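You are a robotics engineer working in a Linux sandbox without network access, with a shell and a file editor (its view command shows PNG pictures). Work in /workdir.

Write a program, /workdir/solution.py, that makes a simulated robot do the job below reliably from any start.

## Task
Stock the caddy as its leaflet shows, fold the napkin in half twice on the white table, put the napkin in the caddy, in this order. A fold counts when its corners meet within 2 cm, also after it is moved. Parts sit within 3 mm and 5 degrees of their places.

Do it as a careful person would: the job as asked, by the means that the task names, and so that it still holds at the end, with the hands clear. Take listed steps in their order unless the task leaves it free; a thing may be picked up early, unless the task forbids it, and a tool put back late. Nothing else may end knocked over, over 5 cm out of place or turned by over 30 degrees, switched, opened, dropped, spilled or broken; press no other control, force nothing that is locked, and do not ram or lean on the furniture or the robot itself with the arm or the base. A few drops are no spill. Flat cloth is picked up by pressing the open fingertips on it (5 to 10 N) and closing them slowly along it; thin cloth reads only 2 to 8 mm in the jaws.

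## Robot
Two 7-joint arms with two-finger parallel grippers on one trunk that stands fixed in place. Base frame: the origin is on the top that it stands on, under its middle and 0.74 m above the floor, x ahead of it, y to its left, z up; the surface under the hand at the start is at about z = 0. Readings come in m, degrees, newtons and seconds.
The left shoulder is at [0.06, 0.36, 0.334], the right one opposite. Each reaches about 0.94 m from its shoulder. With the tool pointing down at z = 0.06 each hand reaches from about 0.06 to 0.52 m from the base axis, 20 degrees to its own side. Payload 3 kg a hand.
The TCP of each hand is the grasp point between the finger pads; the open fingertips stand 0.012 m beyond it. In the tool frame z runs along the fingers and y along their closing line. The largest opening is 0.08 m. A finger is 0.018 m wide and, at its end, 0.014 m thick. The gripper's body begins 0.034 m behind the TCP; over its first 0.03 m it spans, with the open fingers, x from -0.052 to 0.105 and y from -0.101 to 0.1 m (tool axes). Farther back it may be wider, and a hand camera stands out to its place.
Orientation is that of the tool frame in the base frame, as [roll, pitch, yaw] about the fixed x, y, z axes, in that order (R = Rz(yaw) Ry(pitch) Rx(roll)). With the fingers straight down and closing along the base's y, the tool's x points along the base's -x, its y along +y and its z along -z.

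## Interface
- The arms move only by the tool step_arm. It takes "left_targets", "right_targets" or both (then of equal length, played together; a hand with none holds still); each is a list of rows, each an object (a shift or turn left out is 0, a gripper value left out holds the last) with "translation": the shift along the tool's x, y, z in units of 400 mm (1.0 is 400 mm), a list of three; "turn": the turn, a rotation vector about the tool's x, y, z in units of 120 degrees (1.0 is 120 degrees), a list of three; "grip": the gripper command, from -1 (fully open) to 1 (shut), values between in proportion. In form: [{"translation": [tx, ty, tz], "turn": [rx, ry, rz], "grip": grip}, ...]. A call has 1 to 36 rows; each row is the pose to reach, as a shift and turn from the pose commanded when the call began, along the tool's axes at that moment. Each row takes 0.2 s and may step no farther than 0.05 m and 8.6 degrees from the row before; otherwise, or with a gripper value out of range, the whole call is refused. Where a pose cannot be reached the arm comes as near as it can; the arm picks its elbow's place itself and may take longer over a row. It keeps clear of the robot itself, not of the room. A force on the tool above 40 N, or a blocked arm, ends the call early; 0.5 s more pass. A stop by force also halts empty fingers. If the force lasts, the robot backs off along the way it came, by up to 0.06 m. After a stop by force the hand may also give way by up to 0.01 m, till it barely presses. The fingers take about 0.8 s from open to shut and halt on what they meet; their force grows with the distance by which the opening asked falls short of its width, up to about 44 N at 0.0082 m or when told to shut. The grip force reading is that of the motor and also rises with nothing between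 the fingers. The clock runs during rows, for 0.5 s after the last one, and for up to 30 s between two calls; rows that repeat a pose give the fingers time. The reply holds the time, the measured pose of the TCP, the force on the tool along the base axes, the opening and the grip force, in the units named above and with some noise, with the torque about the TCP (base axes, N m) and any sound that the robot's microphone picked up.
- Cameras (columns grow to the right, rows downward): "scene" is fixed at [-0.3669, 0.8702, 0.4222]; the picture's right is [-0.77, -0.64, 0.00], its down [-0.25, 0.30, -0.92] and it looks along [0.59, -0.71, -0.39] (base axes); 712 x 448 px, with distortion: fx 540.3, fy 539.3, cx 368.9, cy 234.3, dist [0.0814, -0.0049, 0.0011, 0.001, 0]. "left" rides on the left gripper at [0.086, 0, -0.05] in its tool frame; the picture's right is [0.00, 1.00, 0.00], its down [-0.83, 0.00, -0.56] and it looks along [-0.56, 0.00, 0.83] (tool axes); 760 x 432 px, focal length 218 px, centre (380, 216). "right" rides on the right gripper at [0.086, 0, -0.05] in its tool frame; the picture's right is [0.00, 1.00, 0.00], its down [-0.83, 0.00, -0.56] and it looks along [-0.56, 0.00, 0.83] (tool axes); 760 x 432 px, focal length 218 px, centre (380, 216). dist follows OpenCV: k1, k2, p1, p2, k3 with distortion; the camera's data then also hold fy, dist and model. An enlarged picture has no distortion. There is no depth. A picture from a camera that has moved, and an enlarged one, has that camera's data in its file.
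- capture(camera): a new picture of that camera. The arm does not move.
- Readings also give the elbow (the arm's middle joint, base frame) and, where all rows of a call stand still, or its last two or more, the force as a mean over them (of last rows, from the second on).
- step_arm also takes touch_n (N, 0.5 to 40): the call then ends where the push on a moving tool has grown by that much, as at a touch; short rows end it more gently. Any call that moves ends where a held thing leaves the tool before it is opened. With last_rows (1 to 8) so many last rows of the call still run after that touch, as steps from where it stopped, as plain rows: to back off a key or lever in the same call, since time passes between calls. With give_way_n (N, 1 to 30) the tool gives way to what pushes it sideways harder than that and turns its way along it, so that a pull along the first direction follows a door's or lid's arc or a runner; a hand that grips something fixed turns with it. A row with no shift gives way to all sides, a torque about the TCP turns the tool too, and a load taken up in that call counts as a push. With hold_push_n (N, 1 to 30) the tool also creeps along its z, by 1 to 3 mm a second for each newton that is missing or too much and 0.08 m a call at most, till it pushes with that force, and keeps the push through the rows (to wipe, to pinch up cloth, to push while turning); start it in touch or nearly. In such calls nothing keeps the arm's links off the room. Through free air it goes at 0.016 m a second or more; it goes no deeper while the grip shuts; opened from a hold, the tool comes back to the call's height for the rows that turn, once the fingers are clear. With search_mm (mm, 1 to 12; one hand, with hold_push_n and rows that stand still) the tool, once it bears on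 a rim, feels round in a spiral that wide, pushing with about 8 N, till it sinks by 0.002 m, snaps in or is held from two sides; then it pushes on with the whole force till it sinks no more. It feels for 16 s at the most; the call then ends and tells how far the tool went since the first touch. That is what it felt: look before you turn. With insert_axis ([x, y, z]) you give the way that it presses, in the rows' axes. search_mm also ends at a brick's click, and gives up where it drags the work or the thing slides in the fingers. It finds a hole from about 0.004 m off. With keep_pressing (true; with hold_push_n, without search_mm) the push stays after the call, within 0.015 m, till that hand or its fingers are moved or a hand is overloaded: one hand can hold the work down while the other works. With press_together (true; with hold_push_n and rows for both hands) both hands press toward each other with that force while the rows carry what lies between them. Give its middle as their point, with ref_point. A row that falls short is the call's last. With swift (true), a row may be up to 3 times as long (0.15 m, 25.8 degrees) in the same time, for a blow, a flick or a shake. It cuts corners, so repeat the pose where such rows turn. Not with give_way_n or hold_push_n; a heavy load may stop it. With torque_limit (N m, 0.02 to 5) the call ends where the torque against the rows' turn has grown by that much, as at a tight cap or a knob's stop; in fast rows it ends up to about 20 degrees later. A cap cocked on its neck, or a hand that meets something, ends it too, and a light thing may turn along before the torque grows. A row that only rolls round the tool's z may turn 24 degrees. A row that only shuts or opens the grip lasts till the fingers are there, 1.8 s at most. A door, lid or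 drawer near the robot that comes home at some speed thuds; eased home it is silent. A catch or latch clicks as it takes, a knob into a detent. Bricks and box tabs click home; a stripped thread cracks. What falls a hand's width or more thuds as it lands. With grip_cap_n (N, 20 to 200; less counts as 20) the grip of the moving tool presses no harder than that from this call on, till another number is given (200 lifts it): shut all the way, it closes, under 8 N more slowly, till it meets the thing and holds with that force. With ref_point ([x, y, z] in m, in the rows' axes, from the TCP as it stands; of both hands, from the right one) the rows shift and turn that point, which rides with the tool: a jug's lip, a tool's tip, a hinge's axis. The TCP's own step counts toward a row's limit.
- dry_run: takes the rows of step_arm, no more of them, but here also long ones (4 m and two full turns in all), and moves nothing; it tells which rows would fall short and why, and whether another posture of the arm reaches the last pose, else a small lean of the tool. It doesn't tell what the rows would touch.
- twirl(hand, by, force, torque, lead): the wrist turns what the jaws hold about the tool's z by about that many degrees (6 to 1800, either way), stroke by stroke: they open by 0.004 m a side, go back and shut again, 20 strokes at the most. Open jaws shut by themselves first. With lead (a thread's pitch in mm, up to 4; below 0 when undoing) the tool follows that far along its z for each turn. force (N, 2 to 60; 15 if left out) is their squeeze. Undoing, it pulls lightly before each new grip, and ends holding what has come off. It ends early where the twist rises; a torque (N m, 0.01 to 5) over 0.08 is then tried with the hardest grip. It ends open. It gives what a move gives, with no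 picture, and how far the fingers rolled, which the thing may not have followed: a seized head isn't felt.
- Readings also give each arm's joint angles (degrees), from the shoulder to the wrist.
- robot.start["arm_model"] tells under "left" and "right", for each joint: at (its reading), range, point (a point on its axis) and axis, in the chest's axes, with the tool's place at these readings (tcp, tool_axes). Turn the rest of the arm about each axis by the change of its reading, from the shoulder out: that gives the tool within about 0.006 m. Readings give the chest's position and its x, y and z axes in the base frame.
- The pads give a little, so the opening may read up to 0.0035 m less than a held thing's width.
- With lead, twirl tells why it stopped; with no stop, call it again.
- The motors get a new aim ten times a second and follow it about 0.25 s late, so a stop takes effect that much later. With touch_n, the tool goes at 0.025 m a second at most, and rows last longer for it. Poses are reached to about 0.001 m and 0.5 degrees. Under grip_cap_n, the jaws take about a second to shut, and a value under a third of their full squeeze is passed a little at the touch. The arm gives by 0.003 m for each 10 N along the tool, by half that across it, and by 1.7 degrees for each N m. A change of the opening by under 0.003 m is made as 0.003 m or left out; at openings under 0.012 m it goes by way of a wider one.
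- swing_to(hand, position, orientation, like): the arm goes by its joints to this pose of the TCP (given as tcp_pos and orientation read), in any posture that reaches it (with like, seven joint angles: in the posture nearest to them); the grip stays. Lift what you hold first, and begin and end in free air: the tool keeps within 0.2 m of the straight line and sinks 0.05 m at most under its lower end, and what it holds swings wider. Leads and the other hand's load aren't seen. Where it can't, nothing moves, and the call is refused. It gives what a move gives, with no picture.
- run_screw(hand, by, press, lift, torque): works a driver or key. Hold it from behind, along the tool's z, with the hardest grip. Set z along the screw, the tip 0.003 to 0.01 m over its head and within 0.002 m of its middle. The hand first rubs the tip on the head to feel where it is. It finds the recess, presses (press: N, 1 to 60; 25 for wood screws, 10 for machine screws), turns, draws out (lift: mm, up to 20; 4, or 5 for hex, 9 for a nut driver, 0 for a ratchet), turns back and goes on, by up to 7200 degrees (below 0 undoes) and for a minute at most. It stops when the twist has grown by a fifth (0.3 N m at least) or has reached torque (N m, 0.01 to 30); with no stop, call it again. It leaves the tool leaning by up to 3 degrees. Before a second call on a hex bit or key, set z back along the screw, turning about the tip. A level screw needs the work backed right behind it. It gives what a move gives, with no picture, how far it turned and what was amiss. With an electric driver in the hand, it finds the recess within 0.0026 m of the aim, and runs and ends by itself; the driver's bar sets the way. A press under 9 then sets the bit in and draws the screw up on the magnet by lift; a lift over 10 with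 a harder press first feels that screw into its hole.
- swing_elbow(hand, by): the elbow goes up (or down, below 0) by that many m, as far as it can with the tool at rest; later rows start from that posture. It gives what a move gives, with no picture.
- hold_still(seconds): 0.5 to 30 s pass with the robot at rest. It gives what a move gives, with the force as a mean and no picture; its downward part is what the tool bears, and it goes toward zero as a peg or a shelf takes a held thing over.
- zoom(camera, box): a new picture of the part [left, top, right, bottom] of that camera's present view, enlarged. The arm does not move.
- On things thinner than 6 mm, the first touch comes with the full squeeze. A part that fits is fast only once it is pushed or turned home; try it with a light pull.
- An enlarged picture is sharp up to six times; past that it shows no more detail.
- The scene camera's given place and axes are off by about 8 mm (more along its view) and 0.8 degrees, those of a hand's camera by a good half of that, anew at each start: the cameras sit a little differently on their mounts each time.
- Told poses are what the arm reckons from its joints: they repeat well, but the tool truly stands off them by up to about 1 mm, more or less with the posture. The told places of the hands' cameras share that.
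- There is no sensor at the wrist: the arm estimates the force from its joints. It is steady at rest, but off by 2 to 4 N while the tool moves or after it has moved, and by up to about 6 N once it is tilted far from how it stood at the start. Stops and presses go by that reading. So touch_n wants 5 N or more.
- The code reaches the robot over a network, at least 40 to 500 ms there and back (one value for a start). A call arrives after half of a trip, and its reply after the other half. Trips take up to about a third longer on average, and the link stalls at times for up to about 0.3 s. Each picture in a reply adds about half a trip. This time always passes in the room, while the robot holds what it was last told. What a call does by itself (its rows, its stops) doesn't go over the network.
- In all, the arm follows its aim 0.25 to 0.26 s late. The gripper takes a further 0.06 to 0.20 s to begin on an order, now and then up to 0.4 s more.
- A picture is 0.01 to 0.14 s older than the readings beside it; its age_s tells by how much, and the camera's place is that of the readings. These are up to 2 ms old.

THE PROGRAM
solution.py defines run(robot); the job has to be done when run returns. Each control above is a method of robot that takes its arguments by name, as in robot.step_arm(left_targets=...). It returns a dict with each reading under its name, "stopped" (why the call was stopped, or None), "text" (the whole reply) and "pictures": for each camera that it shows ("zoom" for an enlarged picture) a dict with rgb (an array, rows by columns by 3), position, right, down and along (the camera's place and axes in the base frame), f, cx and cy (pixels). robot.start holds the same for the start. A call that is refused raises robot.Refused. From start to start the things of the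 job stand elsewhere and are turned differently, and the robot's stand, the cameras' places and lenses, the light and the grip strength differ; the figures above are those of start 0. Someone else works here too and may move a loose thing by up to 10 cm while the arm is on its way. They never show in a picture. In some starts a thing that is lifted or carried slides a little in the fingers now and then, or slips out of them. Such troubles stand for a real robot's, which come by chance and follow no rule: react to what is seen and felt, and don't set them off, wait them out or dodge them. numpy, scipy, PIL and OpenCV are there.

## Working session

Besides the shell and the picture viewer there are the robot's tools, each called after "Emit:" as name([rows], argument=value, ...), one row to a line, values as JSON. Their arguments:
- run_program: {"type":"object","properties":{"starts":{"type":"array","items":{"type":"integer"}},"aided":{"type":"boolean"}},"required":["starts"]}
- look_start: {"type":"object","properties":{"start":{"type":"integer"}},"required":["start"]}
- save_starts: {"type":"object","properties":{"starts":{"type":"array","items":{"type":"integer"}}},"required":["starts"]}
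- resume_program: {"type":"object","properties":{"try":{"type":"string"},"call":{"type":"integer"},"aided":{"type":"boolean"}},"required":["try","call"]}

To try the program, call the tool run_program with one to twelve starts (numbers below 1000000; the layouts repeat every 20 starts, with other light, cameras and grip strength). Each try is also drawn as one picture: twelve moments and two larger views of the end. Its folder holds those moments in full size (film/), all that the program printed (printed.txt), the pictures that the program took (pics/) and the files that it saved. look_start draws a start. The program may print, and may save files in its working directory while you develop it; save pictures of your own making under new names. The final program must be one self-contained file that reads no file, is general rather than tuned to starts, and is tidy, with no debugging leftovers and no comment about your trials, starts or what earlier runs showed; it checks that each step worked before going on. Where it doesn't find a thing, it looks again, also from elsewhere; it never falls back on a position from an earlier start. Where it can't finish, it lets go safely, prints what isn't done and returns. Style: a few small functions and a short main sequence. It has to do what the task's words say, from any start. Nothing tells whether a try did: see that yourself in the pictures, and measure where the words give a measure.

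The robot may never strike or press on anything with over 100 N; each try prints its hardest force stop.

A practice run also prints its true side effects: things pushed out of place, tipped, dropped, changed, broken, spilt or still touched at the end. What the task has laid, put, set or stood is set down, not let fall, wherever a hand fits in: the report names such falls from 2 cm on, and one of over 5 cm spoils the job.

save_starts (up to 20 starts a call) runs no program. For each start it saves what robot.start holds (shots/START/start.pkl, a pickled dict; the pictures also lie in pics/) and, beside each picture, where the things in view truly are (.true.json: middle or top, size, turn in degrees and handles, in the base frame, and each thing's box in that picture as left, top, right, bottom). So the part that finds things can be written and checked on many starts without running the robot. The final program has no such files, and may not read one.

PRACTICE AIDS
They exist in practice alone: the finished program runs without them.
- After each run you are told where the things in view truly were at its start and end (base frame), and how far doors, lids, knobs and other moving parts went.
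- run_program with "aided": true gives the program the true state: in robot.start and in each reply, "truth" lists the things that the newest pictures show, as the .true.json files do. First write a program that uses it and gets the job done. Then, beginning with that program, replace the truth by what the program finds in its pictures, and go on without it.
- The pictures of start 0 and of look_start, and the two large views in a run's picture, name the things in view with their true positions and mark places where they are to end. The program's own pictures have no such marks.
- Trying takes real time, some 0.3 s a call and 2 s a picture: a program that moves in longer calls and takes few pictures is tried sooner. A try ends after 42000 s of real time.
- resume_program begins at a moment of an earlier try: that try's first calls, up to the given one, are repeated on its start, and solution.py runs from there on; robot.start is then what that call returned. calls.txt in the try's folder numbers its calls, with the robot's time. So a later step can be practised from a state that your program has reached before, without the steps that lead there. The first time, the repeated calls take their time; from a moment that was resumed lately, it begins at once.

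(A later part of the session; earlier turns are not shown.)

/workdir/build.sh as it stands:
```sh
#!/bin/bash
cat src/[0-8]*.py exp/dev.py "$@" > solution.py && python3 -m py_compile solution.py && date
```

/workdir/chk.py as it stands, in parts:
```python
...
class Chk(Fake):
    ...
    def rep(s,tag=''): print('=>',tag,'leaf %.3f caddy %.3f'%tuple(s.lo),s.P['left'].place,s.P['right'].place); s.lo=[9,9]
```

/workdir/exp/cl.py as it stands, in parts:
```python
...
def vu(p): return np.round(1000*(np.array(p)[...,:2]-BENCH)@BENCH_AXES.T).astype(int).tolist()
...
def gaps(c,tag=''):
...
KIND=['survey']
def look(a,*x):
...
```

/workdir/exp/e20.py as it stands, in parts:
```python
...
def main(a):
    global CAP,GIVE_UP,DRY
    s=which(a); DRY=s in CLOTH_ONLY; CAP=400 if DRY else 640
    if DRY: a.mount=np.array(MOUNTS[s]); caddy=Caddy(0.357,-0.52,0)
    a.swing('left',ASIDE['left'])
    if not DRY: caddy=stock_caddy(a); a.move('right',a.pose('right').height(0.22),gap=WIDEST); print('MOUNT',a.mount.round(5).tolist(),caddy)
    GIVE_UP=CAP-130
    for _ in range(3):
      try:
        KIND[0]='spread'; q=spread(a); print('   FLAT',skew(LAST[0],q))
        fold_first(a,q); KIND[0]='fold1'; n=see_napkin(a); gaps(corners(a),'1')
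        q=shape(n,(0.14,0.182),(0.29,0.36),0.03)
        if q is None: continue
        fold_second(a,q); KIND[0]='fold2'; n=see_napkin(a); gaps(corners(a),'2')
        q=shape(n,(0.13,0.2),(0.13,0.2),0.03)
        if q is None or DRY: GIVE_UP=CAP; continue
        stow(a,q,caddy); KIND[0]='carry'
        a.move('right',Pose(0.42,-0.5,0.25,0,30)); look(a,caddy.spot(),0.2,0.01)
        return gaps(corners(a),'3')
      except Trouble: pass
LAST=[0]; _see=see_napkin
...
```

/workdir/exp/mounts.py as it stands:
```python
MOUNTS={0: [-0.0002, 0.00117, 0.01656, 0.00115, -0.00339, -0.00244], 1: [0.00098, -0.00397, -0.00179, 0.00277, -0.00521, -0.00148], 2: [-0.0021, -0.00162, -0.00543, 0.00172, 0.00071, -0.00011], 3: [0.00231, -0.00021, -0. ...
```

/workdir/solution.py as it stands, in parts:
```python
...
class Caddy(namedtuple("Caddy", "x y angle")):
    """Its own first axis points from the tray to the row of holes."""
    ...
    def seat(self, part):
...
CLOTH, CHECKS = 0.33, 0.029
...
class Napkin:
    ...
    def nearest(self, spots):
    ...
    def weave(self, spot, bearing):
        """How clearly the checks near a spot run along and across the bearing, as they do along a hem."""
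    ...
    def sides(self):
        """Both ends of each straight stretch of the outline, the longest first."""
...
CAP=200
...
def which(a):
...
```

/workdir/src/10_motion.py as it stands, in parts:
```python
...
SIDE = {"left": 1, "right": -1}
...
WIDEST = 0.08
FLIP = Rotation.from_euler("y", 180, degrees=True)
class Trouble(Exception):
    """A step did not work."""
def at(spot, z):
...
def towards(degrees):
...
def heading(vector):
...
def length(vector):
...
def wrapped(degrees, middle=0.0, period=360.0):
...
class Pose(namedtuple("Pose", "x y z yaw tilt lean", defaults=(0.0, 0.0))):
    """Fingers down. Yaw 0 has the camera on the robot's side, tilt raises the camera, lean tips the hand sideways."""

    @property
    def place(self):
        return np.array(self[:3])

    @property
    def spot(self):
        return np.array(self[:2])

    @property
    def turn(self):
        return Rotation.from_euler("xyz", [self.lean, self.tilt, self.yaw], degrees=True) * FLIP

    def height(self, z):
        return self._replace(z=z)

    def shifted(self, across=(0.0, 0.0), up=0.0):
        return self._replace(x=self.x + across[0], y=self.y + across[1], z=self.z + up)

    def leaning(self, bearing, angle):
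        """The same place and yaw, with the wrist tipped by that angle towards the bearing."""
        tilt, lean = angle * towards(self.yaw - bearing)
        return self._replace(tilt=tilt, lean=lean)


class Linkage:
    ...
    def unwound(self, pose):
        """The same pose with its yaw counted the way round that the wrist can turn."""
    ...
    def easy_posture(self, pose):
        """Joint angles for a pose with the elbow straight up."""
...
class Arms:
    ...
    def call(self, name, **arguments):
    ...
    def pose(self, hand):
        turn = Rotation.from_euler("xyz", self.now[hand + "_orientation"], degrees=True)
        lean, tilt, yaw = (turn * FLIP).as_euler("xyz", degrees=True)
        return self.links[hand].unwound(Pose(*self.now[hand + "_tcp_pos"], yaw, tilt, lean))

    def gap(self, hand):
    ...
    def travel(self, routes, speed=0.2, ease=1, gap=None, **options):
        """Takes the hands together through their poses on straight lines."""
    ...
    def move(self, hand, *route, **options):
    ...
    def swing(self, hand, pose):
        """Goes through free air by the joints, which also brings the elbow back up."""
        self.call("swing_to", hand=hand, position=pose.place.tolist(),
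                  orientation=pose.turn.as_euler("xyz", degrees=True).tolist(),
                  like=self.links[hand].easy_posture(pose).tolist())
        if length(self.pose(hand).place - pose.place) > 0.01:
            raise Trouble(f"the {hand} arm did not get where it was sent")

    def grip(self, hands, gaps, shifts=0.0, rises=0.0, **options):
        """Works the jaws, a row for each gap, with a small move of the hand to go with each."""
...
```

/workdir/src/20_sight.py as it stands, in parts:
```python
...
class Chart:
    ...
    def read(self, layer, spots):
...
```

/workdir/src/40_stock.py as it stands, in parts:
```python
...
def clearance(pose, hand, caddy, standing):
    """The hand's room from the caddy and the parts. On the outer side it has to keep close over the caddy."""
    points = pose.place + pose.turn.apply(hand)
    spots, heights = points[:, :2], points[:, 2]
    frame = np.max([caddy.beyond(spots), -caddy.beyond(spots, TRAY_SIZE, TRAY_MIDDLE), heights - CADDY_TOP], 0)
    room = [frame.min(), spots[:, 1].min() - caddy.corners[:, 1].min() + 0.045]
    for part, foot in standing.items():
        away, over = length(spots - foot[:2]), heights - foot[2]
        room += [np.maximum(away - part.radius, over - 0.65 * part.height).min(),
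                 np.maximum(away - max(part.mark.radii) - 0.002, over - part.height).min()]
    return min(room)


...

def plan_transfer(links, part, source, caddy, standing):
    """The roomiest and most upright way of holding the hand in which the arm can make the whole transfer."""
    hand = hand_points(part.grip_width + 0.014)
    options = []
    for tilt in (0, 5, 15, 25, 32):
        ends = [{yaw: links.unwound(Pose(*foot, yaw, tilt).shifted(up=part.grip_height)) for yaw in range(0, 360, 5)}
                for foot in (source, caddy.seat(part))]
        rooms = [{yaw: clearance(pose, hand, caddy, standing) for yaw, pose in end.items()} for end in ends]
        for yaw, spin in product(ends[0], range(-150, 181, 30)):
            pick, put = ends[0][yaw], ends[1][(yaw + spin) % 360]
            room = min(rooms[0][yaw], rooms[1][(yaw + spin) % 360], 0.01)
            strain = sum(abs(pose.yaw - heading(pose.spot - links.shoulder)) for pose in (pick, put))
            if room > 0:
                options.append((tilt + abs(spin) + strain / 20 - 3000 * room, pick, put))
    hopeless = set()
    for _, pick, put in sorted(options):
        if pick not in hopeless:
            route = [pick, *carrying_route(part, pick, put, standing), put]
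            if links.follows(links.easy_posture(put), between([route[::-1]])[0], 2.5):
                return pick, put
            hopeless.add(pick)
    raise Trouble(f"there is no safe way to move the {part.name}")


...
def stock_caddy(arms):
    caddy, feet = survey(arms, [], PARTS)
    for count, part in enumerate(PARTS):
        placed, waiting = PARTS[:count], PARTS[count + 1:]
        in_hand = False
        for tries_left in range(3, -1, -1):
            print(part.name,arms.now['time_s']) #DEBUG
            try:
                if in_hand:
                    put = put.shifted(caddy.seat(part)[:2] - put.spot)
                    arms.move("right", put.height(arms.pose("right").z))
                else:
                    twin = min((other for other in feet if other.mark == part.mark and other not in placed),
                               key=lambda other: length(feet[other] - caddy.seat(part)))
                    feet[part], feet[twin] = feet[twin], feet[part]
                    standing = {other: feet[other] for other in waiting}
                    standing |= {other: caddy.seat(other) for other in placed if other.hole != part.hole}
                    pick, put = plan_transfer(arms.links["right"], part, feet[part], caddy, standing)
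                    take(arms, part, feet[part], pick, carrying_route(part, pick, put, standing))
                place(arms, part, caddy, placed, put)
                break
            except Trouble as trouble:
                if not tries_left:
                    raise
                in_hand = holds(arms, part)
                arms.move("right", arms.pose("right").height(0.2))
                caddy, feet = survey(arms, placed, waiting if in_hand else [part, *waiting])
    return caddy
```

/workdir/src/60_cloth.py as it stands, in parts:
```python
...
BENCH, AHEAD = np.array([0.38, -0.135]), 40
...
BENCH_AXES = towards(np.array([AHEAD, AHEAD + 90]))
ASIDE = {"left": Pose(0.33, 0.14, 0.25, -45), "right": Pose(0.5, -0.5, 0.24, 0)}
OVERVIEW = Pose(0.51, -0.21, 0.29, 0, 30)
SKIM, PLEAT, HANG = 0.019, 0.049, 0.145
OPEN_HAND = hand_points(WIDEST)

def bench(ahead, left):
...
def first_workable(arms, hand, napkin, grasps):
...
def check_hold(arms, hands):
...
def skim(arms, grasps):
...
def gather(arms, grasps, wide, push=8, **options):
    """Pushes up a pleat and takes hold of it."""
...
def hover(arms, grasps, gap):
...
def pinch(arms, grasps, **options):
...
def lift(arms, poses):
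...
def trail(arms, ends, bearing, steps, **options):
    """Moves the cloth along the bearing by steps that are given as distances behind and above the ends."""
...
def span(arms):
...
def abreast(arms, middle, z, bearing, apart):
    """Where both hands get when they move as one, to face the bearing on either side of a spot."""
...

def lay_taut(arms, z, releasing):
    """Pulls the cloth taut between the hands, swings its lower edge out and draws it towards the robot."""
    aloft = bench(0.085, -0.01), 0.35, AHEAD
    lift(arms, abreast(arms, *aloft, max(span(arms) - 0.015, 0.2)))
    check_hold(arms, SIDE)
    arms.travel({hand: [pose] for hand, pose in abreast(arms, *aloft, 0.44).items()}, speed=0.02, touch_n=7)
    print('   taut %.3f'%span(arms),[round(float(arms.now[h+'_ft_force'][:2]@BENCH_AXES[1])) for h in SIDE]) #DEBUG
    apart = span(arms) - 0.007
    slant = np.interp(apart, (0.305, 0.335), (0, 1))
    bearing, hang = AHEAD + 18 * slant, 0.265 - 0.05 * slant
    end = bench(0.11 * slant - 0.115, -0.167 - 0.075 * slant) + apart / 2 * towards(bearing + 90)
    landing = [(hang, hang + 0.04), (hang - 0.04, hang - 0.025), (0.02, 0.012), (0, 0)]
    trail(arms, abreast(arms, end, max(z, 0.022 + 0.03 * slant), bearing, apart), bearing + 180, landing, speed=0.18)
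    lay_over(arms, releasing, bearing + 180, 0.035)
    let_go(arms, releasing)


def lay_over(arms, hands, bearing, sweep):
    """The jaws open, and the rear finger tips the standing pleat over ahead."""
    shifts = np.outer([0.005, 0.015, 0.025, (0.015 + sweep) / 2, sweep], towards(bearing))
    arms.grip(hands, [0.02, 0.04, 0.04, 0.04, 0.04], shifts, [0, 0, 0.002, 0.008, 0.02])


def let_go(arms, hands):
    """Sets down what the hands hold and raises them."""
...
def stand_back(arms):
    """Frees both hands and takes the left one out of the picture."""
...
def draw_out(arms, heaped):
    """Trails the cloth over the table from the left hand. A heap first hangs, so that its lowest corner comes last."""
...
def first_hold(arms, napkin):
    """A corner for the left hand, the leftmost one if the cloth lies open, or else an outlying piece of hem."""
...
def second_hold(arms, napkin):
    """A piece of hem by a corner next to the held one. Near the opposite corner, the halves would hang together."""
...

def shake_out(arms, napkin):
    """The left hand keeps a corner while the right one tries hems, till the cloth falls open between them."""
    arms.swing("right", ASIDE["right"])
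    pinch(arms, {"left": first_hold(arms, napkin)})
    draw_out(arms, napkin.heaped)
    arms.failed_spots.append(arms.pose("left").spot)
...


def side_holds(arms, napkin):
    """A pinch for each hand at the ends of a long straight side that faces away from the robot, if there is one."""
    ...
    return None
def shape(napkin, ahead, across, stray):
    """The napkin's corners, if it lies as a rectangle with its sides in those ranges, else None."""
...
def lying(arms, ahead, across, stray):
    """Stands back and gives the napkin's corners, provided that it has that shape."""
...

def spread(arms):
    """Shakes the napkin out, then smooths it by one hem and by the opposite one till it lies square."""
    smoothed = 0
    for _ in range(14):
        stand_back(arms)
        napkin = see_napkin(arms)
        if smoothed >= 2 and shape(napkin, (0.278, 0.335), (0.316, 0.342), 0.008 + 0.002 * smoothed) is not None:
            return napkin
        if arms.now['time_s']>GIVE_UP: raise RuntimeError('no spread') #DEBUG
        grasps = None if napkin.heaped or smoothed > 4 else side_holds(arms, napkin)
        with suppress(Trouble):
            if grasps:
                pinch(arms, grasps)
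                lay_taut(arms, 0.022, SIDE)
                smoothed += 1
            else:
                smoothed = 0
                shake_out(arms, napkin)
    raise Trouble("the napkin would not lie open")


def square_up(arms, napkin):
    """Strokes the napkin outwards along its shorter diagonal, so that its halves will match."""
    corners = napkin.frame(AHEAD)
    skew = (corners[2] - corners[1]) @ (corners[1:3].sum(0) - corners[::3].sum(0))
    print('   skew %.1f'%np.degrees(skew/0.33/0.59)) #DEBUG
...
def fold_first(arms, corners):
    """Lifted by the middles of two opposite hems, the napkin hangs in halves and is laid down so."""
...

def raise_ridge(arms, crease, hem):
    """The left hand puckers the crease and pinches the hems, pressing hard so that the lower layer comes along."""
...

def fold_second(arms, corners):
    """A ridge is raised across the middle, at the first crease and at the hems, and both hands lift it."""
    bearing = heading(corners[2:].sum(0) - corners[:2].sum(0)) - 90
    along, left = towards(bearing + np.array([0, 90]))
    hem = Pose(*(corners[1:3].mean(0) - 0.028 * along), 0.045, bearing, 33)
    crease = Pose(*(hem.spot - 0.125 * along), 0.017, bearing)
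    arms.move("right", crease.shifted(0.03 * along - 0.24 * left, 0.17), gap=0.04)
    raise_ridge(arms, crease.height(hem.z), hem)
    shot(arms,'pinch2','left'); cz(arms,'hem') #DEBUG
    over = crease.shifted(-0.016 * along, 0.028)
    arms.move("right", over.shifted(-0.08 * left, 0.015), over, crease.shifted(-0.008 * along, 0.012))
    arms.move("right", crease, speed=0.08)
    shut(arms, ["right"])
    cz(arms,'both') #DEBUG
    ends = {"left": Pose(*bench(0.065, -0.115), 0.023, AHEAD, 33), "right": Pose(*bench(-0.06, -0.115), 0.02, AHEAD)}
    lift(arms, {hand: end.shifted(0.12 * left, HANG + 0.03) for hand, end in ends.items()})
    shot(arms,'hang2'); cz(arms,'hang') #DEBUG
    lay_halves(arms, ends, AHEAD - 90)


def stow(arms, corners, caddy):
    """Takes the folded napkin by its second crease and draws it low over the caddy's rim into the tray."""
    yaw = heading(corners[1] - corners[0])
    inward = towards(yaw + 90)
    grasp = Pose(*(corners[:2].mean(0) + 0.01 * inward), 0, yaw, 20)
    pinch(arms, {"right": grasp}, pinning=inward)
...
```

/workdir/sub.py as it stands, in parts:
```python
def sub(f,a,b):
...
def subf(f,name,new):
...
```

```bash
cd /workdir; python3 - <<'E'
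from off import *
L=pickle.load(open('runs/057_start14/log.pkl','rb'))
for i,(n,kw,now) in enumerate(L):
    if kw.get('touch_n')==8:
        lean,tilt,yaw=(Rotation.from_euler('xyz',now['right_orientation'],degrees=True)*FLIP).as_euler('xyz',degrees=True)
        print(i+1,now['right_tcp_pos'],round(yaw),round(tilt),now['right_ft_force'],now['right_torque'],np.round(now['right_joint angles']),now['stopped'])
for t in L[128][2]['truth']: print(t['name'],t.get('centre'),t.get('yaw'),{k:v for k,v in t.items() if k not in('name','centre','yaw','box','own_corners')})
print(L[128][2]['text'])
E
grep -n -i -E "fell|drop|side effects" runs/057_start14/*.txt | head
```

```text
17 [0.4013, -0.447, 0.0523] -30 0 [-1.3, -0.1, -0.1] [-0.15, -0.16, 0.06] [-30.  10.  12. 163. -17.   7.  27.] None
31 [0.4016, -0.5202, 0.052] -120 0 [-0.1, 0.0, -0.9] [-0.04, 0.04, 0.16] [-45.  13.  15. 158. -21.  10. 110.] None
47 [0.4021, -0.5921, 0.1125] -55 0 [-1.1, 0.2, -0.3] [-0.03, -0.06, -0.03] [-30.   4.  -4. 154.   1.  22.  20.] None
61 [0.328, -0.5599, 0.0526] -60 0 [-0.9, -0.7, 0.7] [0.03, -0.19, 0.1] [-31.   9.  -4. 166.   7.   5.  18.] None
77 [0.3287, -0.4795, 0.0344] -90 5 [-0.1, -0.8, 0.8] [-0.11, 0.08, 0.03] [-20.  11.   5. 167.  48.   5.  27.] None
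93 [0.2537, -0.4465, 0.0224] -35 25 [1.0, 0.0, 0.2] [-0.03, 0.08, 0.03] [-20.  10.  -4. 170.  13.  25.  -2.] None
108 [0.2544, -0.52, 0.0224] 40 25 [1.0, 0.4, -0.3] [-0.3, -0.01, 0.08] [-26.  12. -11. 166. -70.  24.  -8.] None
129 [0.4254, -0.4773, 0.0288] 0 0 [-0.3, -0.1, 0.9] [-0.03, -0.15, -0.03] [-24.  18.   4. 156. -11.   6. -10.] stopped in row 5 (right hand): the force on the tool changed by as much as was asked; the commanded pose now lies on the row's line, as far along as the tool got
146 [0.4265, -0.4771, 0.0289] 0 0 [0.6, 1.0, -0.4] [-0.19, 0.04, 0.01] [-35.  19.  10. 155. -27.   7.   2.] stopped in row 5 (right hand): the force on the tool changed by as much as was asked; the commanded pose now lies on the row's line, as far along as the tool got
163 [0.4259, -0.4768, 0.029] 0 0 [0.1, -0.6, -0.8] [-0.03, -0.06, 0.09] [-44.  20.  17. 154. -41.   9.  13.] stopped in row 5 (right hand): the force on the tool changed by as much as was asked; the commanded pose now lies on the row's line, as far along as the tool got
white salt shaker [0.477, -0.434, 0.04] 91.0 {'size': [0.035, 0.035, 0.068], 'tilt': 0, 'foot_top_z': [0.006, 0.074]}
black pepper shaker [0.478, -0.49, 0.04] 91.0 {'size': [0.035, 0.035, 0.068], 'tilt': 0, 'foot_top_z': [0.006, 0.074]}
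hot sauce bottle [0.477, -0.549, 0.064] -90.0 {'size': [0.039, 0.039, 0.115], 'tilt': 0, 'foot_top_z': [0.006, 0.121]}
honey pot [0.477, -0.607, 0.031] 102.0 {'size': [0.045, 0.045, 0.05], 'tilt': 0, 'foot_top_z': [0.006, 0.056]}
honey pot lid [0.476, -0.606, 0.065] 90.0 {'size': [0.045, 0.045, 0.029], 'tilt': 0, 'foot_top_z': [0.05, 0.079]}
steel shaker cap [0.477, -0.434, 0.072] 91.0 {'size': [0.034, 0.034, 0.015], 'tilt': 0, 'foot_top_z': [0.064, 0.079]}
steel shaker cap [0.425, -0.477, 0.014] 161.0 {'size': [0.034, 0.034, 0.015], 'tilt': 180, 'foot_top_z': [0.006, 0.021]}
black sauce cap [0.254, -0.593, 0.015] 90.0 {'size': [0.024, 0.024, 0.018], 'tilt': 0, 'foot_top_z': [0.006, 0.024]}
napkin [0.411, -0.239, 0.024] None {'corners': [[0.363, -0.354, 0.004], [0.427, -0.335, 0.037], [0.502, -0.132, 0.001], [0.403, -0.113, 0.015]], 'top_z': 0.069, 'lies_open': 0.22}
white table None -90.0 {'top': [0.365, -0.085, 0.0], 'size': [1.19, 0.83]}
caddy None -90.0 {'top': [0.328, -0.52, 0.006], 'size': [0.228, 0.234]}
wooden table caddy [0.357, -0.52, 0.011] -90.0 {'size': [0.24, 0.304, 0.022], 'tilt': 0, 'foot_top_z': [0.0, 0.022]}
blue shorts [0.334, 0.352, 0.04] None {'corners': [[0.207, 0.204, 0.035], [0.391, 0.168, 0.034], [0.495, 0.484, 0.039], [0.219, 0.488, 0.039]], 'top_z': 0.055, 'lies_open': 0.33, 'neck': [0.495, 0.479, 0.048]}
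folded beige shorts [0.346, 0.325, 0.024] -89.0 {'size': [0.317, 0.278, 0.016], 'tilt': 0, 'foot_top_z': [0.016, 0.032]}
folded grey shorts [0.338, 0.322, 0.008] -91.0 {'size': [0.317, 0.278, 0.016], 'tilt': 0, 'foot_top_z': [-0.003, 0.018]}
leaflet [0.644, 0.239, 0.133] -94.0 {'size': [0.42, 0.193, 0.265], 'tilt': 0, 'foot_top_z': [0.0, 0.265]}
time_s: 189.8
left_tcp_pos: [0.3302, 0.1401, 0.2498]
left_orientation: [179.9, 0.1, 135.1]
left_ft_force: [1.0, -0.3, 0.9]
left_torque: [0.0, 0.08, 0.03]
left_finger_gap: 0.08
left_grasp_force: 0.0
left_joint angles: [39.0, -29.1, 0.2, 160.8, 0.1, 48.3, -5.8]
left_elbow: [-0.0041, 0.411, 0.6498]
right_tcp_pos: [0.4254, -0.4773, 0.0288]
right_orientation: [179.9, 0.2, -180.0]
right_ft_force: [-0.3, -0.1, 0.9]
right_torque: [-0.03, -0.15, -0.03]
right_finger_gap: 0.0482
right_grasp_force: 0.1
right_joint angles: [-24.5, 17.9, 4.0, 156.3, -11.1, 5.8, -9.7]
right_elbow: [0.2218, -0.4281, 0.6089]
right joints allow a turn about the tool's z of: [180.0, -240.0]
chest position: [0.0, -0.0, 0.3341]
chest axes: [[1.0, 0.0, 0.0], [0.0, 1.0, 0.0], [0.0, 0.0, 1.0]]
stopped in row 5 (right hand): the force on the tool changed by as much as was asked; the commanded pose now lies on the row's line, as far along as the tool got
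```

```bash
cd /workdir
python3 - <<'E'
from off import *
import os
for d in sorted(glob.glob('runs/*')):
    if not os.path.exists(d+'/log.pkl'): continue
    L=pickle.load(open(d+'/log.pkl','rb'))
    n=sum(1 for l in L if l[1].get('touch_n')==8)
    ev=[]
    for i,(nm,kw,now) in enumerate(L):
        s=now.get('stopped') or ''
        if 'left the tool' in s and not kw.get('hold_push_n'):
            h='right' if 'right hand' in s else 'left'
            g=[r.get('grip') for r in kw.get(h+'_targets',[])]
            if all(x is None for x in g): ev.append((i+1,now['time_s'],h[0],np.round(now[h+'_tcp_pos'],3).tolist(),np.round(L[i-1][2][h+'_tcp_pos'],3).tolist(),round(now['time_s']-L[i-1][2]['time_s'],1),L[i-1][2][h+'_finger_gap'],now[h+'_finger_gap']))
    if n or ev: print(d,n,ev)
E
```

```text
runs/016_start40 9 []
runs/016_start41 8 []
runs/017_start0 0 [(38, 100.0, 'r', [0.499, -0.277, 0.38], [0.455, -0.226, 0.376], 3.2, 0.0072, 0.0)]
runs/017_start4 0 [(167, 465.2, 'r', [0.572, -0.174, 0.116], [0.574, -0.173, 0.015], 1.2, 0.0046, 0.0)]
runs/017_start5 0 [(53, 125.0, 'r', [0.251, -0.094, 0.206], [0.184, -0.048, 0.014], 2.2, 0.0103, 0.0081)]
runs/034_start12 8 []
runs/034_start13 8 []
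runs/034_start14 9 [(32, 53.8, 'r', [0.443, -0.503, 0.128], [0.402, -0.52, 0.052], 1.4, 0.0348, 0.0)]
runs/038_start12 8 []
runs/038_start13 8 []
runs/038_start14 2 []
runs/057_start14 10 [(112, 160.9, 'r', [0.452, -0.495, 0.173], [0.253, -0.519, 0.022], 2.4, 0.0328, 0.0)]
runs/057_start15 9 [(17, 34.8, 'r', [0.444, -0.439, 0.128], [0.403, -0.446, 0.052], 1.5, 0.0347, 0.0109)]
```

```bash
cd /workdir; cat sub.py; python3 -c "
exec(open('exp/mounts.py').read()); print(MOUNTS.keys())"; grep -h MOUNT runs/0*/printed.txt /dev/null -H | cut -c1-130
```

```text
def sub(f,a,b):
    s=open(f).read(); assert s.count(a)==1,(f,a,s.count(a)); open(f,'w').write(s.replace(a,b))
def subf(f,name,new):
    import re
    s=open(f).read(); a=s.index('def '+name+'('); m=re.search(r'\n\n\n(?=\S)',s[a:]); b=a+m.start() if m else len(s)
    open(f,'w').write(s[:a]+new.strip('\n')+(s[b:] if m else '\n'))
dict_keys([0, 1, 2, 3, 4, 5, 6, 7, 10, 11, 8, 9])
runs/020_start10/printed.txt:MOUNT 10 [-0.00187, 0.00508, -0.00901, -0.00423, -0.00326, -0.00097]
runs/020_start11/printed.txt:MOUNT 11 [-0.00053, 0.00044, 0.00325, -0.00139, 0.00224, 0.00067]
runs/020_start8/printed.txt:MOUNT 8 [-0.00114, 0.00196, -0.00497, -0.00146, 0.00287, 0.00224]
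runs/020_start9/printed.txt:MOUNT 9 [0.00373, 0.00048, -0.00663, 0.00049, -0.00075, -3e-05]
runs/034_start12/printed.txt:MOUNT [0.00058, -0.00194, 0.00451, 0.00954, -0.00072, -0.00084] Caddy(x=np.float64(0.3567180697655397
runs/034_start13/printed.txt:MOUNT [0.00086, 0.00175, -0.00087, -0.00299, -0.00303, -0.00176] Caddy(x=np.float64(0.354974577714255
runs/034_start14/printed.txt:MOUNT [-0.00038, -0.00096, 0.00568, 0.00501, -0.00517, -0.00387] Caddy(x=np.float64(0.355836247845041
runs/038_start12/printed.txt:MOUNT [0.00065, -0.00185, 0.0048, 0.00883, -0.00079, 0.00068] Caddy(x=np.float64(0.3565711441642987),
runs/038_start13/printed.txt:MOUNT [0.00184, 0.00114, -0.00088, -0.00113, 0.00024, -6e-05] Caddy(x=np.float64(0.35559038359026274)
runs/057_start15/printed.txt:MOUNT [-0.00583, -0.00076, 0.00024, -0.00092, 0.00075, -0.00062] Caddy(x=np.float64(0.357679884100522
```

```bash
cd /workdir; cp -r src src_bak_ctx14; cat >> exp/mounts.py <<'E'

MOUNTS.update({12:[0.00065, -0.00185, 0.0048, 0.00883, -0.00079, 0.00068],13:[0.00184, 0.00114, -0.00088, -0.00113, 0.00024, -6e-05],14:[-0.00038, -0.00096, 0.00568, 0.00501, -0.00517, -0.00387],15:[-0.00583, -0.00076, 0.00024, -0.00092, 0.00075, -0.00062]})
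E
python3 - <<'E'
from sub import *
f='src/40_stock.py'
sub(f,'''    for part, foot in standing.items():
        away, over = length(spots - foot[:2]), heights - foot[2]
        room += [np.maximum(away - part.radius, over - 0.65 * part.height).min(),
                 np.maximum(away - max(part.mark.radii) - 0.002, over - part.height).min()]
''','''    for part, foot in standing.items():
        away, over = length(spots - foot[:2]), heights - foot[2]
        if length(pose.spot - foot[:2]) > 0.01:
            room += [np.maximum(away - part.radius, over - 0.65 * part.height).min(),
                     np.maximum(away - max(part.mark.radii) - 0.002, over - part.height).min()]
''')
sub(f,'def plan_transfer(links, part, source, caddy, standing):','def plan_transfer(links, part, source, caddy, standing, tried):')
sub(f,'''            if room > 0:
                options.append((tilt + abs(spin) + strain / 20 - 3000 * room, pick, put))''','''            repeats = sum(abs(pick.yaw - other.yaw) < 40 and length(pick.spot - other.spot) < 0.005 for other in tried)
            if room > 0:
                options.append((tilt + abs(spin) + strain / 20 - 3000 * room + 50 * repeats, pick, put))''')
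sub(f,'''        in_hand = False
''','''        in_hand, tried = False, []
''')
sub(f,'''                    standing = {other: feet[other] for other in waiting}
                    standing |= {other: caddy.seat(other) for other in placed if other.hole != part.hole}
                    pick, put = plan_transfer(arms.links["right"], part, feet[part], caddy, standing)
''','''                    standing = {other: feet[other] for other in waiting} | {other: caddy.seat(other) for other in placed}
                    pick, put = plan_transfer(arms.links["right"], part, feet[part], caddy, standing, tried)
                    tried.append(pick)
''')
sub(f,'except Trouble as trouble:','except Trouble:')

f='src/10_motion.py'
sub(f,'''        tilt, lean = angle * towards(self.yaw - bearing)
        return self._replace(tilt=tilt, lean=lean)
''','''        tipping = Rotation.from_rotvec(at(angle * towards(bearing + 90), 0), degrees=True)
        return Pose.of(self.place, tipping * self.turn)
''')
sub(f,'''        """The same place and yaw, with the wrist tipped by that angle towards the bearing."""''','''        """The same place, with the wrist tipped by that angle towards the bearing."""''')
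sub(f,'''    @property
    def place(self):''','''    @classmethod
    def of(cls, place, turn):
        return cls(*place, *(turn * FLIP).as_euler("xyz", degrees=True)[::-1])

    @property
    def place(self):''')
sub(f,'''        lean, tilt, yaw = (turn * FLIP).as_euler("xyz", degrees=True)
        return self.links[hand].unwound(Pose(*self.now[hand + "_tcp_pos"], yaw, tilt, lean))''','''        return self.links[hand].unwound(Pose.of(self.now[hand + "_tcp_pos"], turn))''')
sub(f,'''        """Goes through free air by the joints, which also brings the elbow back up."""
        self.call("swing_to", hand=hand, position=pose.place.tolist(),
                  orientation=pose.turn.as_euler("xyz", degrees=True).tolist(),
                  like=self.links[hand].easy_posture(pose).tolist())
''','''        """Goes through free air by the joints, which also brings the elbow back up, or else on a straight line."""
        try:
            self.call("swing_to", hand=hand, position=pose.place.tolist(),
                      orientation=pose.turn.as_euler("xyz", degrees=True).tolist(),
                      like=self.links[hand].easy_posture(pose).tolist())
        except Trouble:
            self.move(hand, pose)
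''')

f='src/60_cloth.py'
subf(f,'lay_taut','''
def lay_taut(arms, z, releasing):
    """Pulls the cloth taut between the hands, swings its lower edge out and draws it towards the robot."""
    aloft = bench(0.085, -0.01), 0.35, AHEAD
    lift(arms, abreast(arms, *aloft, max(span(arms) - 0.015, 0.2)))
    check_hold(arms, SIDE)
    arms.travel({hand: [pose] for hand, pose in abreast(arms, *aloft, 0.44).items()}, speed=0.02, touch_n=7)
    print('   taut %.3f'%span(arms),[round(float(arms.now[h+'_ft_force'][:2]@BENCH_AXES[1])) for h in SIDE]) #DEBUG
    apart = span(arms) - 0.007
    if "left" not in releasing:
        cz(arms,'hung'); shot(arms,'hung') #DEBUG
        arms.travel({hand: [pose] + [pose.shifted(up=0.06), pose.shifted(up=-0.06)] * 4 + [pose] * 5
                     for hand, pose in abreast(arms, *aloft, apart - 0.008).items()}, speed=0.7, swift=True)
        cz(arms,'shaken'); shot(arms,'shaken') #DEBUG
    slant = np.interp(apart, (0.305, 0.335), (0, 1))
    bearing, hang = AHEAD + 18 * slant, 0.265 - 0.05 * slant
    end = bench(0.11 * slant - 0.115, -0.167 - 0.075 * slant) + apart / 2 * towards(bearing + 90)
    landing = [(hang, hang + 0.04), (hang - 0.04, hang - 0.025), (0.02, 0.012), (0, 0)]
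    trail(arms, abreast(arms, end, max(z, 0.022 + 0.03 * slant), bearing, apart), bearing + 180, landing, speed=0.18)
    lay_over(arms, releasing, bearing + 180, 0.035)
    let_go(arms, releasing)
''')
subf(f,'shake_out','''
def take_second_hold(arms):
    """The right hand tries hems till it has one ply alone."""
    for _ in range(3):
        grasp = second_hold(arms, see_napkin(arms))
        with suppress(Trouble):
            pinch(arms, {"right": grasp})
            if arms.gap("right") < 0.0025:
                return
            arms.failed_spots.append(grasp.spot)
        let_go(arms, ["right"])
    raise Trouble("the right hand finds no bare hem")


def shake_out(arms, napkin):
    """The left hand keeps a corner while the right one takes a hem, till the cloth falls open between them."""
    arms.swing("right", ASIDE["right"])
    pinch(arms, {"left": first_hold(arms, napkin)})
    for _ in range(2):
        arms.swing("right", ASIDE["right"])
        draw_out(arms, napkin.heaped)
        take_second_hold(arms)
        lay_taut(arms, 0.05, ["right"])
        napkin = see_napkin(arms)
        if not napkin.heaped:
            return


def slide(arms, start, end, turn):
    """The left hand presses on the napkin at one spot and slides it to another, turning it on the way."""
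    grasp = Pose(*start, 0, -60 - turn / 2)
    arms.swing("right", ASIDE["right"])
    hover(arms, {"left": grasp}, 0.07)
    skim(arms, {"left": grasp})
    arms.grip(["left"], [0.07] * 5, hold_push_n=8)
    pivot = Pose(*TURNTABLE, arms.pose("left").z, grasp.yaw)
    turned = pivot._replace(yaw=grasp.yaw + turn)
    arms.move("left", pivot, turned, turned.shifted(end - TURNTABLE), speed=0.05, hold_push_n=8)
    print('   slid',vu(start),vu(end),round(turn)) #DEBUG
''')
subf(f,'side_holds','''
def bare_hems(napkin):
    """Both ends of each long side along which the checks run as they do along a hem, the clearest first."""
    hems = []
    for right, left in napkin.sides():
        merit = np.mean([napkin.weave(spot, heading(left - right))
                         for spot in napkin.nearest(np.linspace(right, left, 7)[1:-1])])
        if not napkin.heaped: print('   side',vu(right),vu(left),int(1000*length(left-right)),round(heading(left-right)-130),'%.2f'%merit) if length(left-right)>0.2 else 0 #DEBUG
        if 0.24 < length(left - right) < 0.36 and merit > 0.25:
            hems.append((merit + length(left - right) - abs(wrapped(heading(left - right) - AHEAD - 90)) / 600, right, left))
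    return [hem[1:] for hem in sorted(hems, key=lambda hem: -hem[0])]


def hem_holds(arms, napkin, right, left):
    """A pinch for each hand near the ends of a hem, provided that it faces away from the robot within reach."""
    bearing, grasps = heading(left - right), {}
    for hand, end in (("right", right), ("left", left)):
        spots = napkin.nearest(end - SIDE[hand] * np.arange(0.016, 0.08, 0.004)[:, None] * towards(bearing))
        grasps[hand] = first_workable(arms, hand, napkin, [
            Pose(*(spot + 0.034 * towards(bearing + 90)), 0, bearing - 180) for spot in spots])
    if (all(grasps.values()) and abs(wrapped(bearing - AHEAD - 80)) < 40
            and length(grasps["left"].spot - grasps["right"].spot) > max(0.205, length(left - right) - 0.08)):
        return grasps
    return None


def bring_round(arms, napkin, right, left):
    """Slides the napkin so that this hem lies at the far side of the bench."""
    middle = napkin.chart.grid.reshape(-1, 2)[ndimage.distance_transform_edt(napkin.mask).argmax()]
    ahead, aside = (middle - (left + right) / 2) @ towards(heading(left - right) - np.array([90, 0])).T
    slide(arms, middle, bench(0.15 + ahead, aside - 0.02), wrapped(AHEAD + 90 - heading(left - right)))
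''')
subf(f,'spread','''
def spread(arms):
    """Shakes the napkin out, then smooths it by one hem and by the opposite one till it lies square."""
    smoothed, slid = 0, False
    for _ in range(30):
        stand_back(arms)
        napkin = see_napkin(arms)
        corners = shape(napkin, (0.278, 0.335), (0.316, 0.342), 0.008 + 0.002 * smoothed)
        if smoothed >= 2 and corners is not None:
            return corners
        hems = [] if napkin.heaped or smoothed > 4 else bare_hems(napkin)
        grasps = hem_holds(arms, napkin, *hems[0]) if hems else None
        slid = bool(hems) and not grasps and not slid
        with suppress(Trouble):
            if grasps:
                pinch(arms, grasps)
                lay_taut(arms, 0.022, SIDE)
                smoothed += 1
            elif slid:
                bring_round(arms, napkin, *hems[0])
            else:
                smoothed = 0
                shake_out(arms, napkin)
    raise Trouble("the napkin would not lie open")
''')
subf(f,'square_up','''
def crosswise(corners):
    return heading(corners[2:].sum(0) - corners[:2].sum(0))
''')
subf(f,'raise_ridge','''
def place_strip(arms, corners):
    """The inner ply creeps out in the second fold, so the end where it falls short goes to the right."""
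    turn = wrapped(STRIP_BEARING - crosswise(corners))
    for e in (corners[:2],corners[2:]): look(arms,e.mean(0),0.1,0) #DEBUG
    slide(arms, corners.mean(0), STRIP_MIDDLE, turn - 180 * (overhang(arms, corners) > 0))
''')
subf(f,'fold_second','''
def fold_second(arms, corners):
    """Both hands take the right end by its corners and turn it over. They lean ahead, so that it falls flat."""
    left, along = towards(crosswise(corners)), towards(heading(corners[1] - corners[0]))
    near = Pose(*(corners[0] + 0.022 * along + (TAB - 0.0285) * left), 0.045, crosswise(corners) - 90, 0, 2)
    grasps = {"right": near, "left": near.shifted(0.125 * along)._replace(tilt=33)}
    for hand in grasps:
        arms.swing(hand, grasps[hand].shifted(0.035 * SIDE[hand] * along, 0.07))
    arms.travel({hand: [grasp] for hand, grasp in grasps.items()}, gap=0.057)
    gather(arms, grasps, 0.057, pinning=left)
    cz(arms,'pinched') #DEBUG
    arcs = {}
    for hand, run in (("right", corners[3] - corners[0]), ("left", corners[2] - corners[1])):
        start = arms.pose(hand)._replace(z=0.025, lean=0)
        arcs[hand] = [start.shifted(share * (run - 2 * TAB * left), 0.023 * share + 0.09 * rise)
                      .leaning(crosswise(corners), 30 * min(1, 1.2 * share))
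                      for share, rise in towards(np.arange(30, 181, 25)) * (-0.5, 1) + (0.5, 0)]
    arms.travel(arcs, speed=0.12)
    check_hold(arms, SIDE)
    cz(arms,'down') #DEBUG
    arms.grip(SIDE, [0.015, 0.03], np.outer([0.002, 0.004], left))
    arms.travel({hand: [arms.pose(hand).shifted(0.04 * left, 0.03)] for hand in SIDE}, speed=0.1)
    cz(arms,'off') #DEBUG
    arms.travel({hand: [grasps[hand].shifted(run * 0.9).height(0.15)] for hand in SIDE}, gap=WIDEST)
''')
sub(f,'SKIM, PLEAT, HANG = 0.019, 0.049, 0.145\n','TURNTABLE, STRIP_MIDDLE, STRIP_BEARING = np.array([0.36, -0.175]), np.array([0.42, -0.165]), 135\nSKIM, PLEAT, HANG, TAB = 0.019, 0.049, 0.145, 0.043\n')
E
cat > exp/e24.py <<'E'
def overhang(a,q):
    c=corners(a); p=(c[:,:2]-q.mean(0))@towards(crosswise(q)); r=np.argsort(p); R,L=r[:2],r[2:]
    d=0
    for i in R:
        j=[k for k in L if (k-i)%2][0]; d+=(p[i]+p[j])/2*np.sign(c[[i,j],2].sum()-c[:,2].sum()/2)
    top=max(R,key=lambda i:c[i,2]+c[[k for k in L if (k-i)%2][0],2])
    h=HUNG[0]; far=np.argsort(h[:,:2]@BENCH_AXES[0])[2:]; dv=-(p[far].mean()*2-p.mean()*2)
    print('   overhang z-based %.0f hang-based %.0f'%(-1000*d,1000*dv)); return dv
HUNG=[None]
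_shot=shot
def shot(a,tag,*x,**k):
    c=_shot(a,tag,*x,**k)
    if tag=='hang1': HUNG[0]=c
    return c
def main(a):
    global CAP,DRY
    s=which(a); DRY=s in CLOTH_ONLY; CAP=620
    if DRY: a.mount=np.array(MOUNTS[s]); caddy=Caddy(0.357,-0.52,0)
    a.swing('left',ASIDE['left'])
    if not DRY: caddy=stock_caddy(a); a.move('right',a.pose('right').height(0.22),gap=WIDEST); print('MOUNT',a.mount.round(5).tolist(),caddy)
    for _ in range(5):
      try:
        KIND[0]='spread'; fold_first(a,spread(a)); KIND[0]='fold1'
        place_strip(a,lying(a,(0.14,0.182),(0.29,0.36),0.03))
        fold_second(a,lying(a,(0.14,0.182),(0.29,0.36),0.03)); KIND[0]='fold2'
        q=lying(a,(0.13,0.2),(0.13,0.2),0.03); look(a,q.mean(0),0.13,0)
        if DRY: continue
        stow(a,q,caddy); KIND[0]='carry'
        a.move('right',Pose(0.42,-0.5,0.25,0,30)); look(a,caddy.spot(),0.2,0.01)
        return gaps(corners(a),'3')
      except Trouble: pass
_see=see_napkin
def see_napkin(a):
    n=_see(a); print("   A%.2f"%(n.area/CLOTH**2))
    if KIND[0]!='spread': cz(a,KIND[0]); gaps(corners(a))
    return n
CLOTH_ONLY=(2,3,5,6,7,9,10,12)
E
./build.sh exp/mounts.py exp/cl.py exp/e24.py; python3 names.py solution.py
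cat > k4.py <<'E'
from chk import *
cz=lambda *a:0; shot=cz; vu=lambda p:0
import builtins
g=Chk.travel.__globals__
for m in (sys.modules['off'],):
    m.cz=m.shot=cz; m.check_hold=lambda *a:0; m.gather=lambda a,G,w,**k:a.travel({h:[p.height(0.017).shifted(0.028*k.get('pinning',np.zeros(2)))] for h,p in G.items()})
a=Chk(); a.taut=1; a.swing('left',ASIDE['left']); a.swing('right',OVERVIEW)
for turn in (-180,-175,5,180,90):
    slide(a,np.array([0.39,-0.15]),STRIP_MIDDLE,turn); a.rep('slide')
U,V=towards(np.array([45,135])); q=STRIP_MIDDLE+np.array([(-1,-1),(1,-1),(1,1),(-1,1)])*(0.083,0.167)@[U,V]
fold_second(a,q); a.rep('fold2'); print(a.P)
E
python3 k4.py
```

```text
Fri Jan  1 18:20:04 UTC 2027
undefined DRY stow
undefined DRY main
undefined DRY main
undefined DRY main
unused draglay; unused begin; l32/-19 l32/-22 l32/-22 l28/-16    slid [-2, -18] [11, -49] -180
=> slide leaf 0.081 caddy 0.120 [ 0.42 -0.17  0.02] [ 0.5  -0.5   0.24]
l34/-19 l34/-22 l34/-22 l31/-16    slid [-2, -18] [11, -49] -175
=> slide leaf 0.080 caddy 0.120 [ 0.42 -0.17  0.02] [ 0.5  -0.5   0.24]
l59/-19 l59/-22 l59/-22 l56/-23    slid [-2, -18] [11, -49] 5
=> slide leaf 0.078 caddy 0.145 [ 0.42 -0.17  0.02] [ 0.5  -0.5   0.24]
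l59/-19 l59/-22 l59/-22 l49/-23    slid [-2, -18] [11, -49] 180
=> slide leaf 0.086 caddy 0.120 [ 0.42 -0.17  0.02] [ 0.5  -0.5   0.24]
l59/-19 l59/-22 l59/-22 l54/-23    slid [-2, -18] [11, -49] 90
=> slide leaf 0.079 caddy 0.120 [ 0.42 -0.17  0.02] [ 0.5  -0.5   0.24]
r22/-1 l26/-21 r23/-3 l32/-21 r9/-1 l37/-10 l39/-11 r17/-11 l30/-9 r17/-10 l30/-8 r6/1 => fold2 leaf 0.013 caddy 0.025 [ 0.36 -0.02  0.15] [ 0.27 -0.1   0.15]
{'left': Pose(x=np.float64(0.36053231970221133), y=np.float64(-0.01502265171033329), z=np.float64(0.15), yaw=np.float64(45.0), tilt=np.float64(33.0), lean=np.float64(2.0)), 'right': Pose(x=np.float64(0.27214397205389285), y=np.float64(-0.10341099935865172), z=np.float64(0.15), yaw=np.float64(45.000000000000014), tilt=np.float64(0.0), lean=np.float64(1.9999999999999964))}
```

```bash
cd /workdir; python3 - <<'E'
from sub import *
sub('src/60_cloth.py','''        draw_out(arms, napkin.heaped)
        take_second_hold(arms)
''','''        draw_out(arms, napkin.heaped)
        arms.failed_spots.append(arms.pose("left").spot)
        take_second_hold(arms)
''')
E
./build.sh exp/mounts.py exp/cl.py exp/e24.py
```

```text
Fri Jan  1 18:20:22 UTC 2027
```

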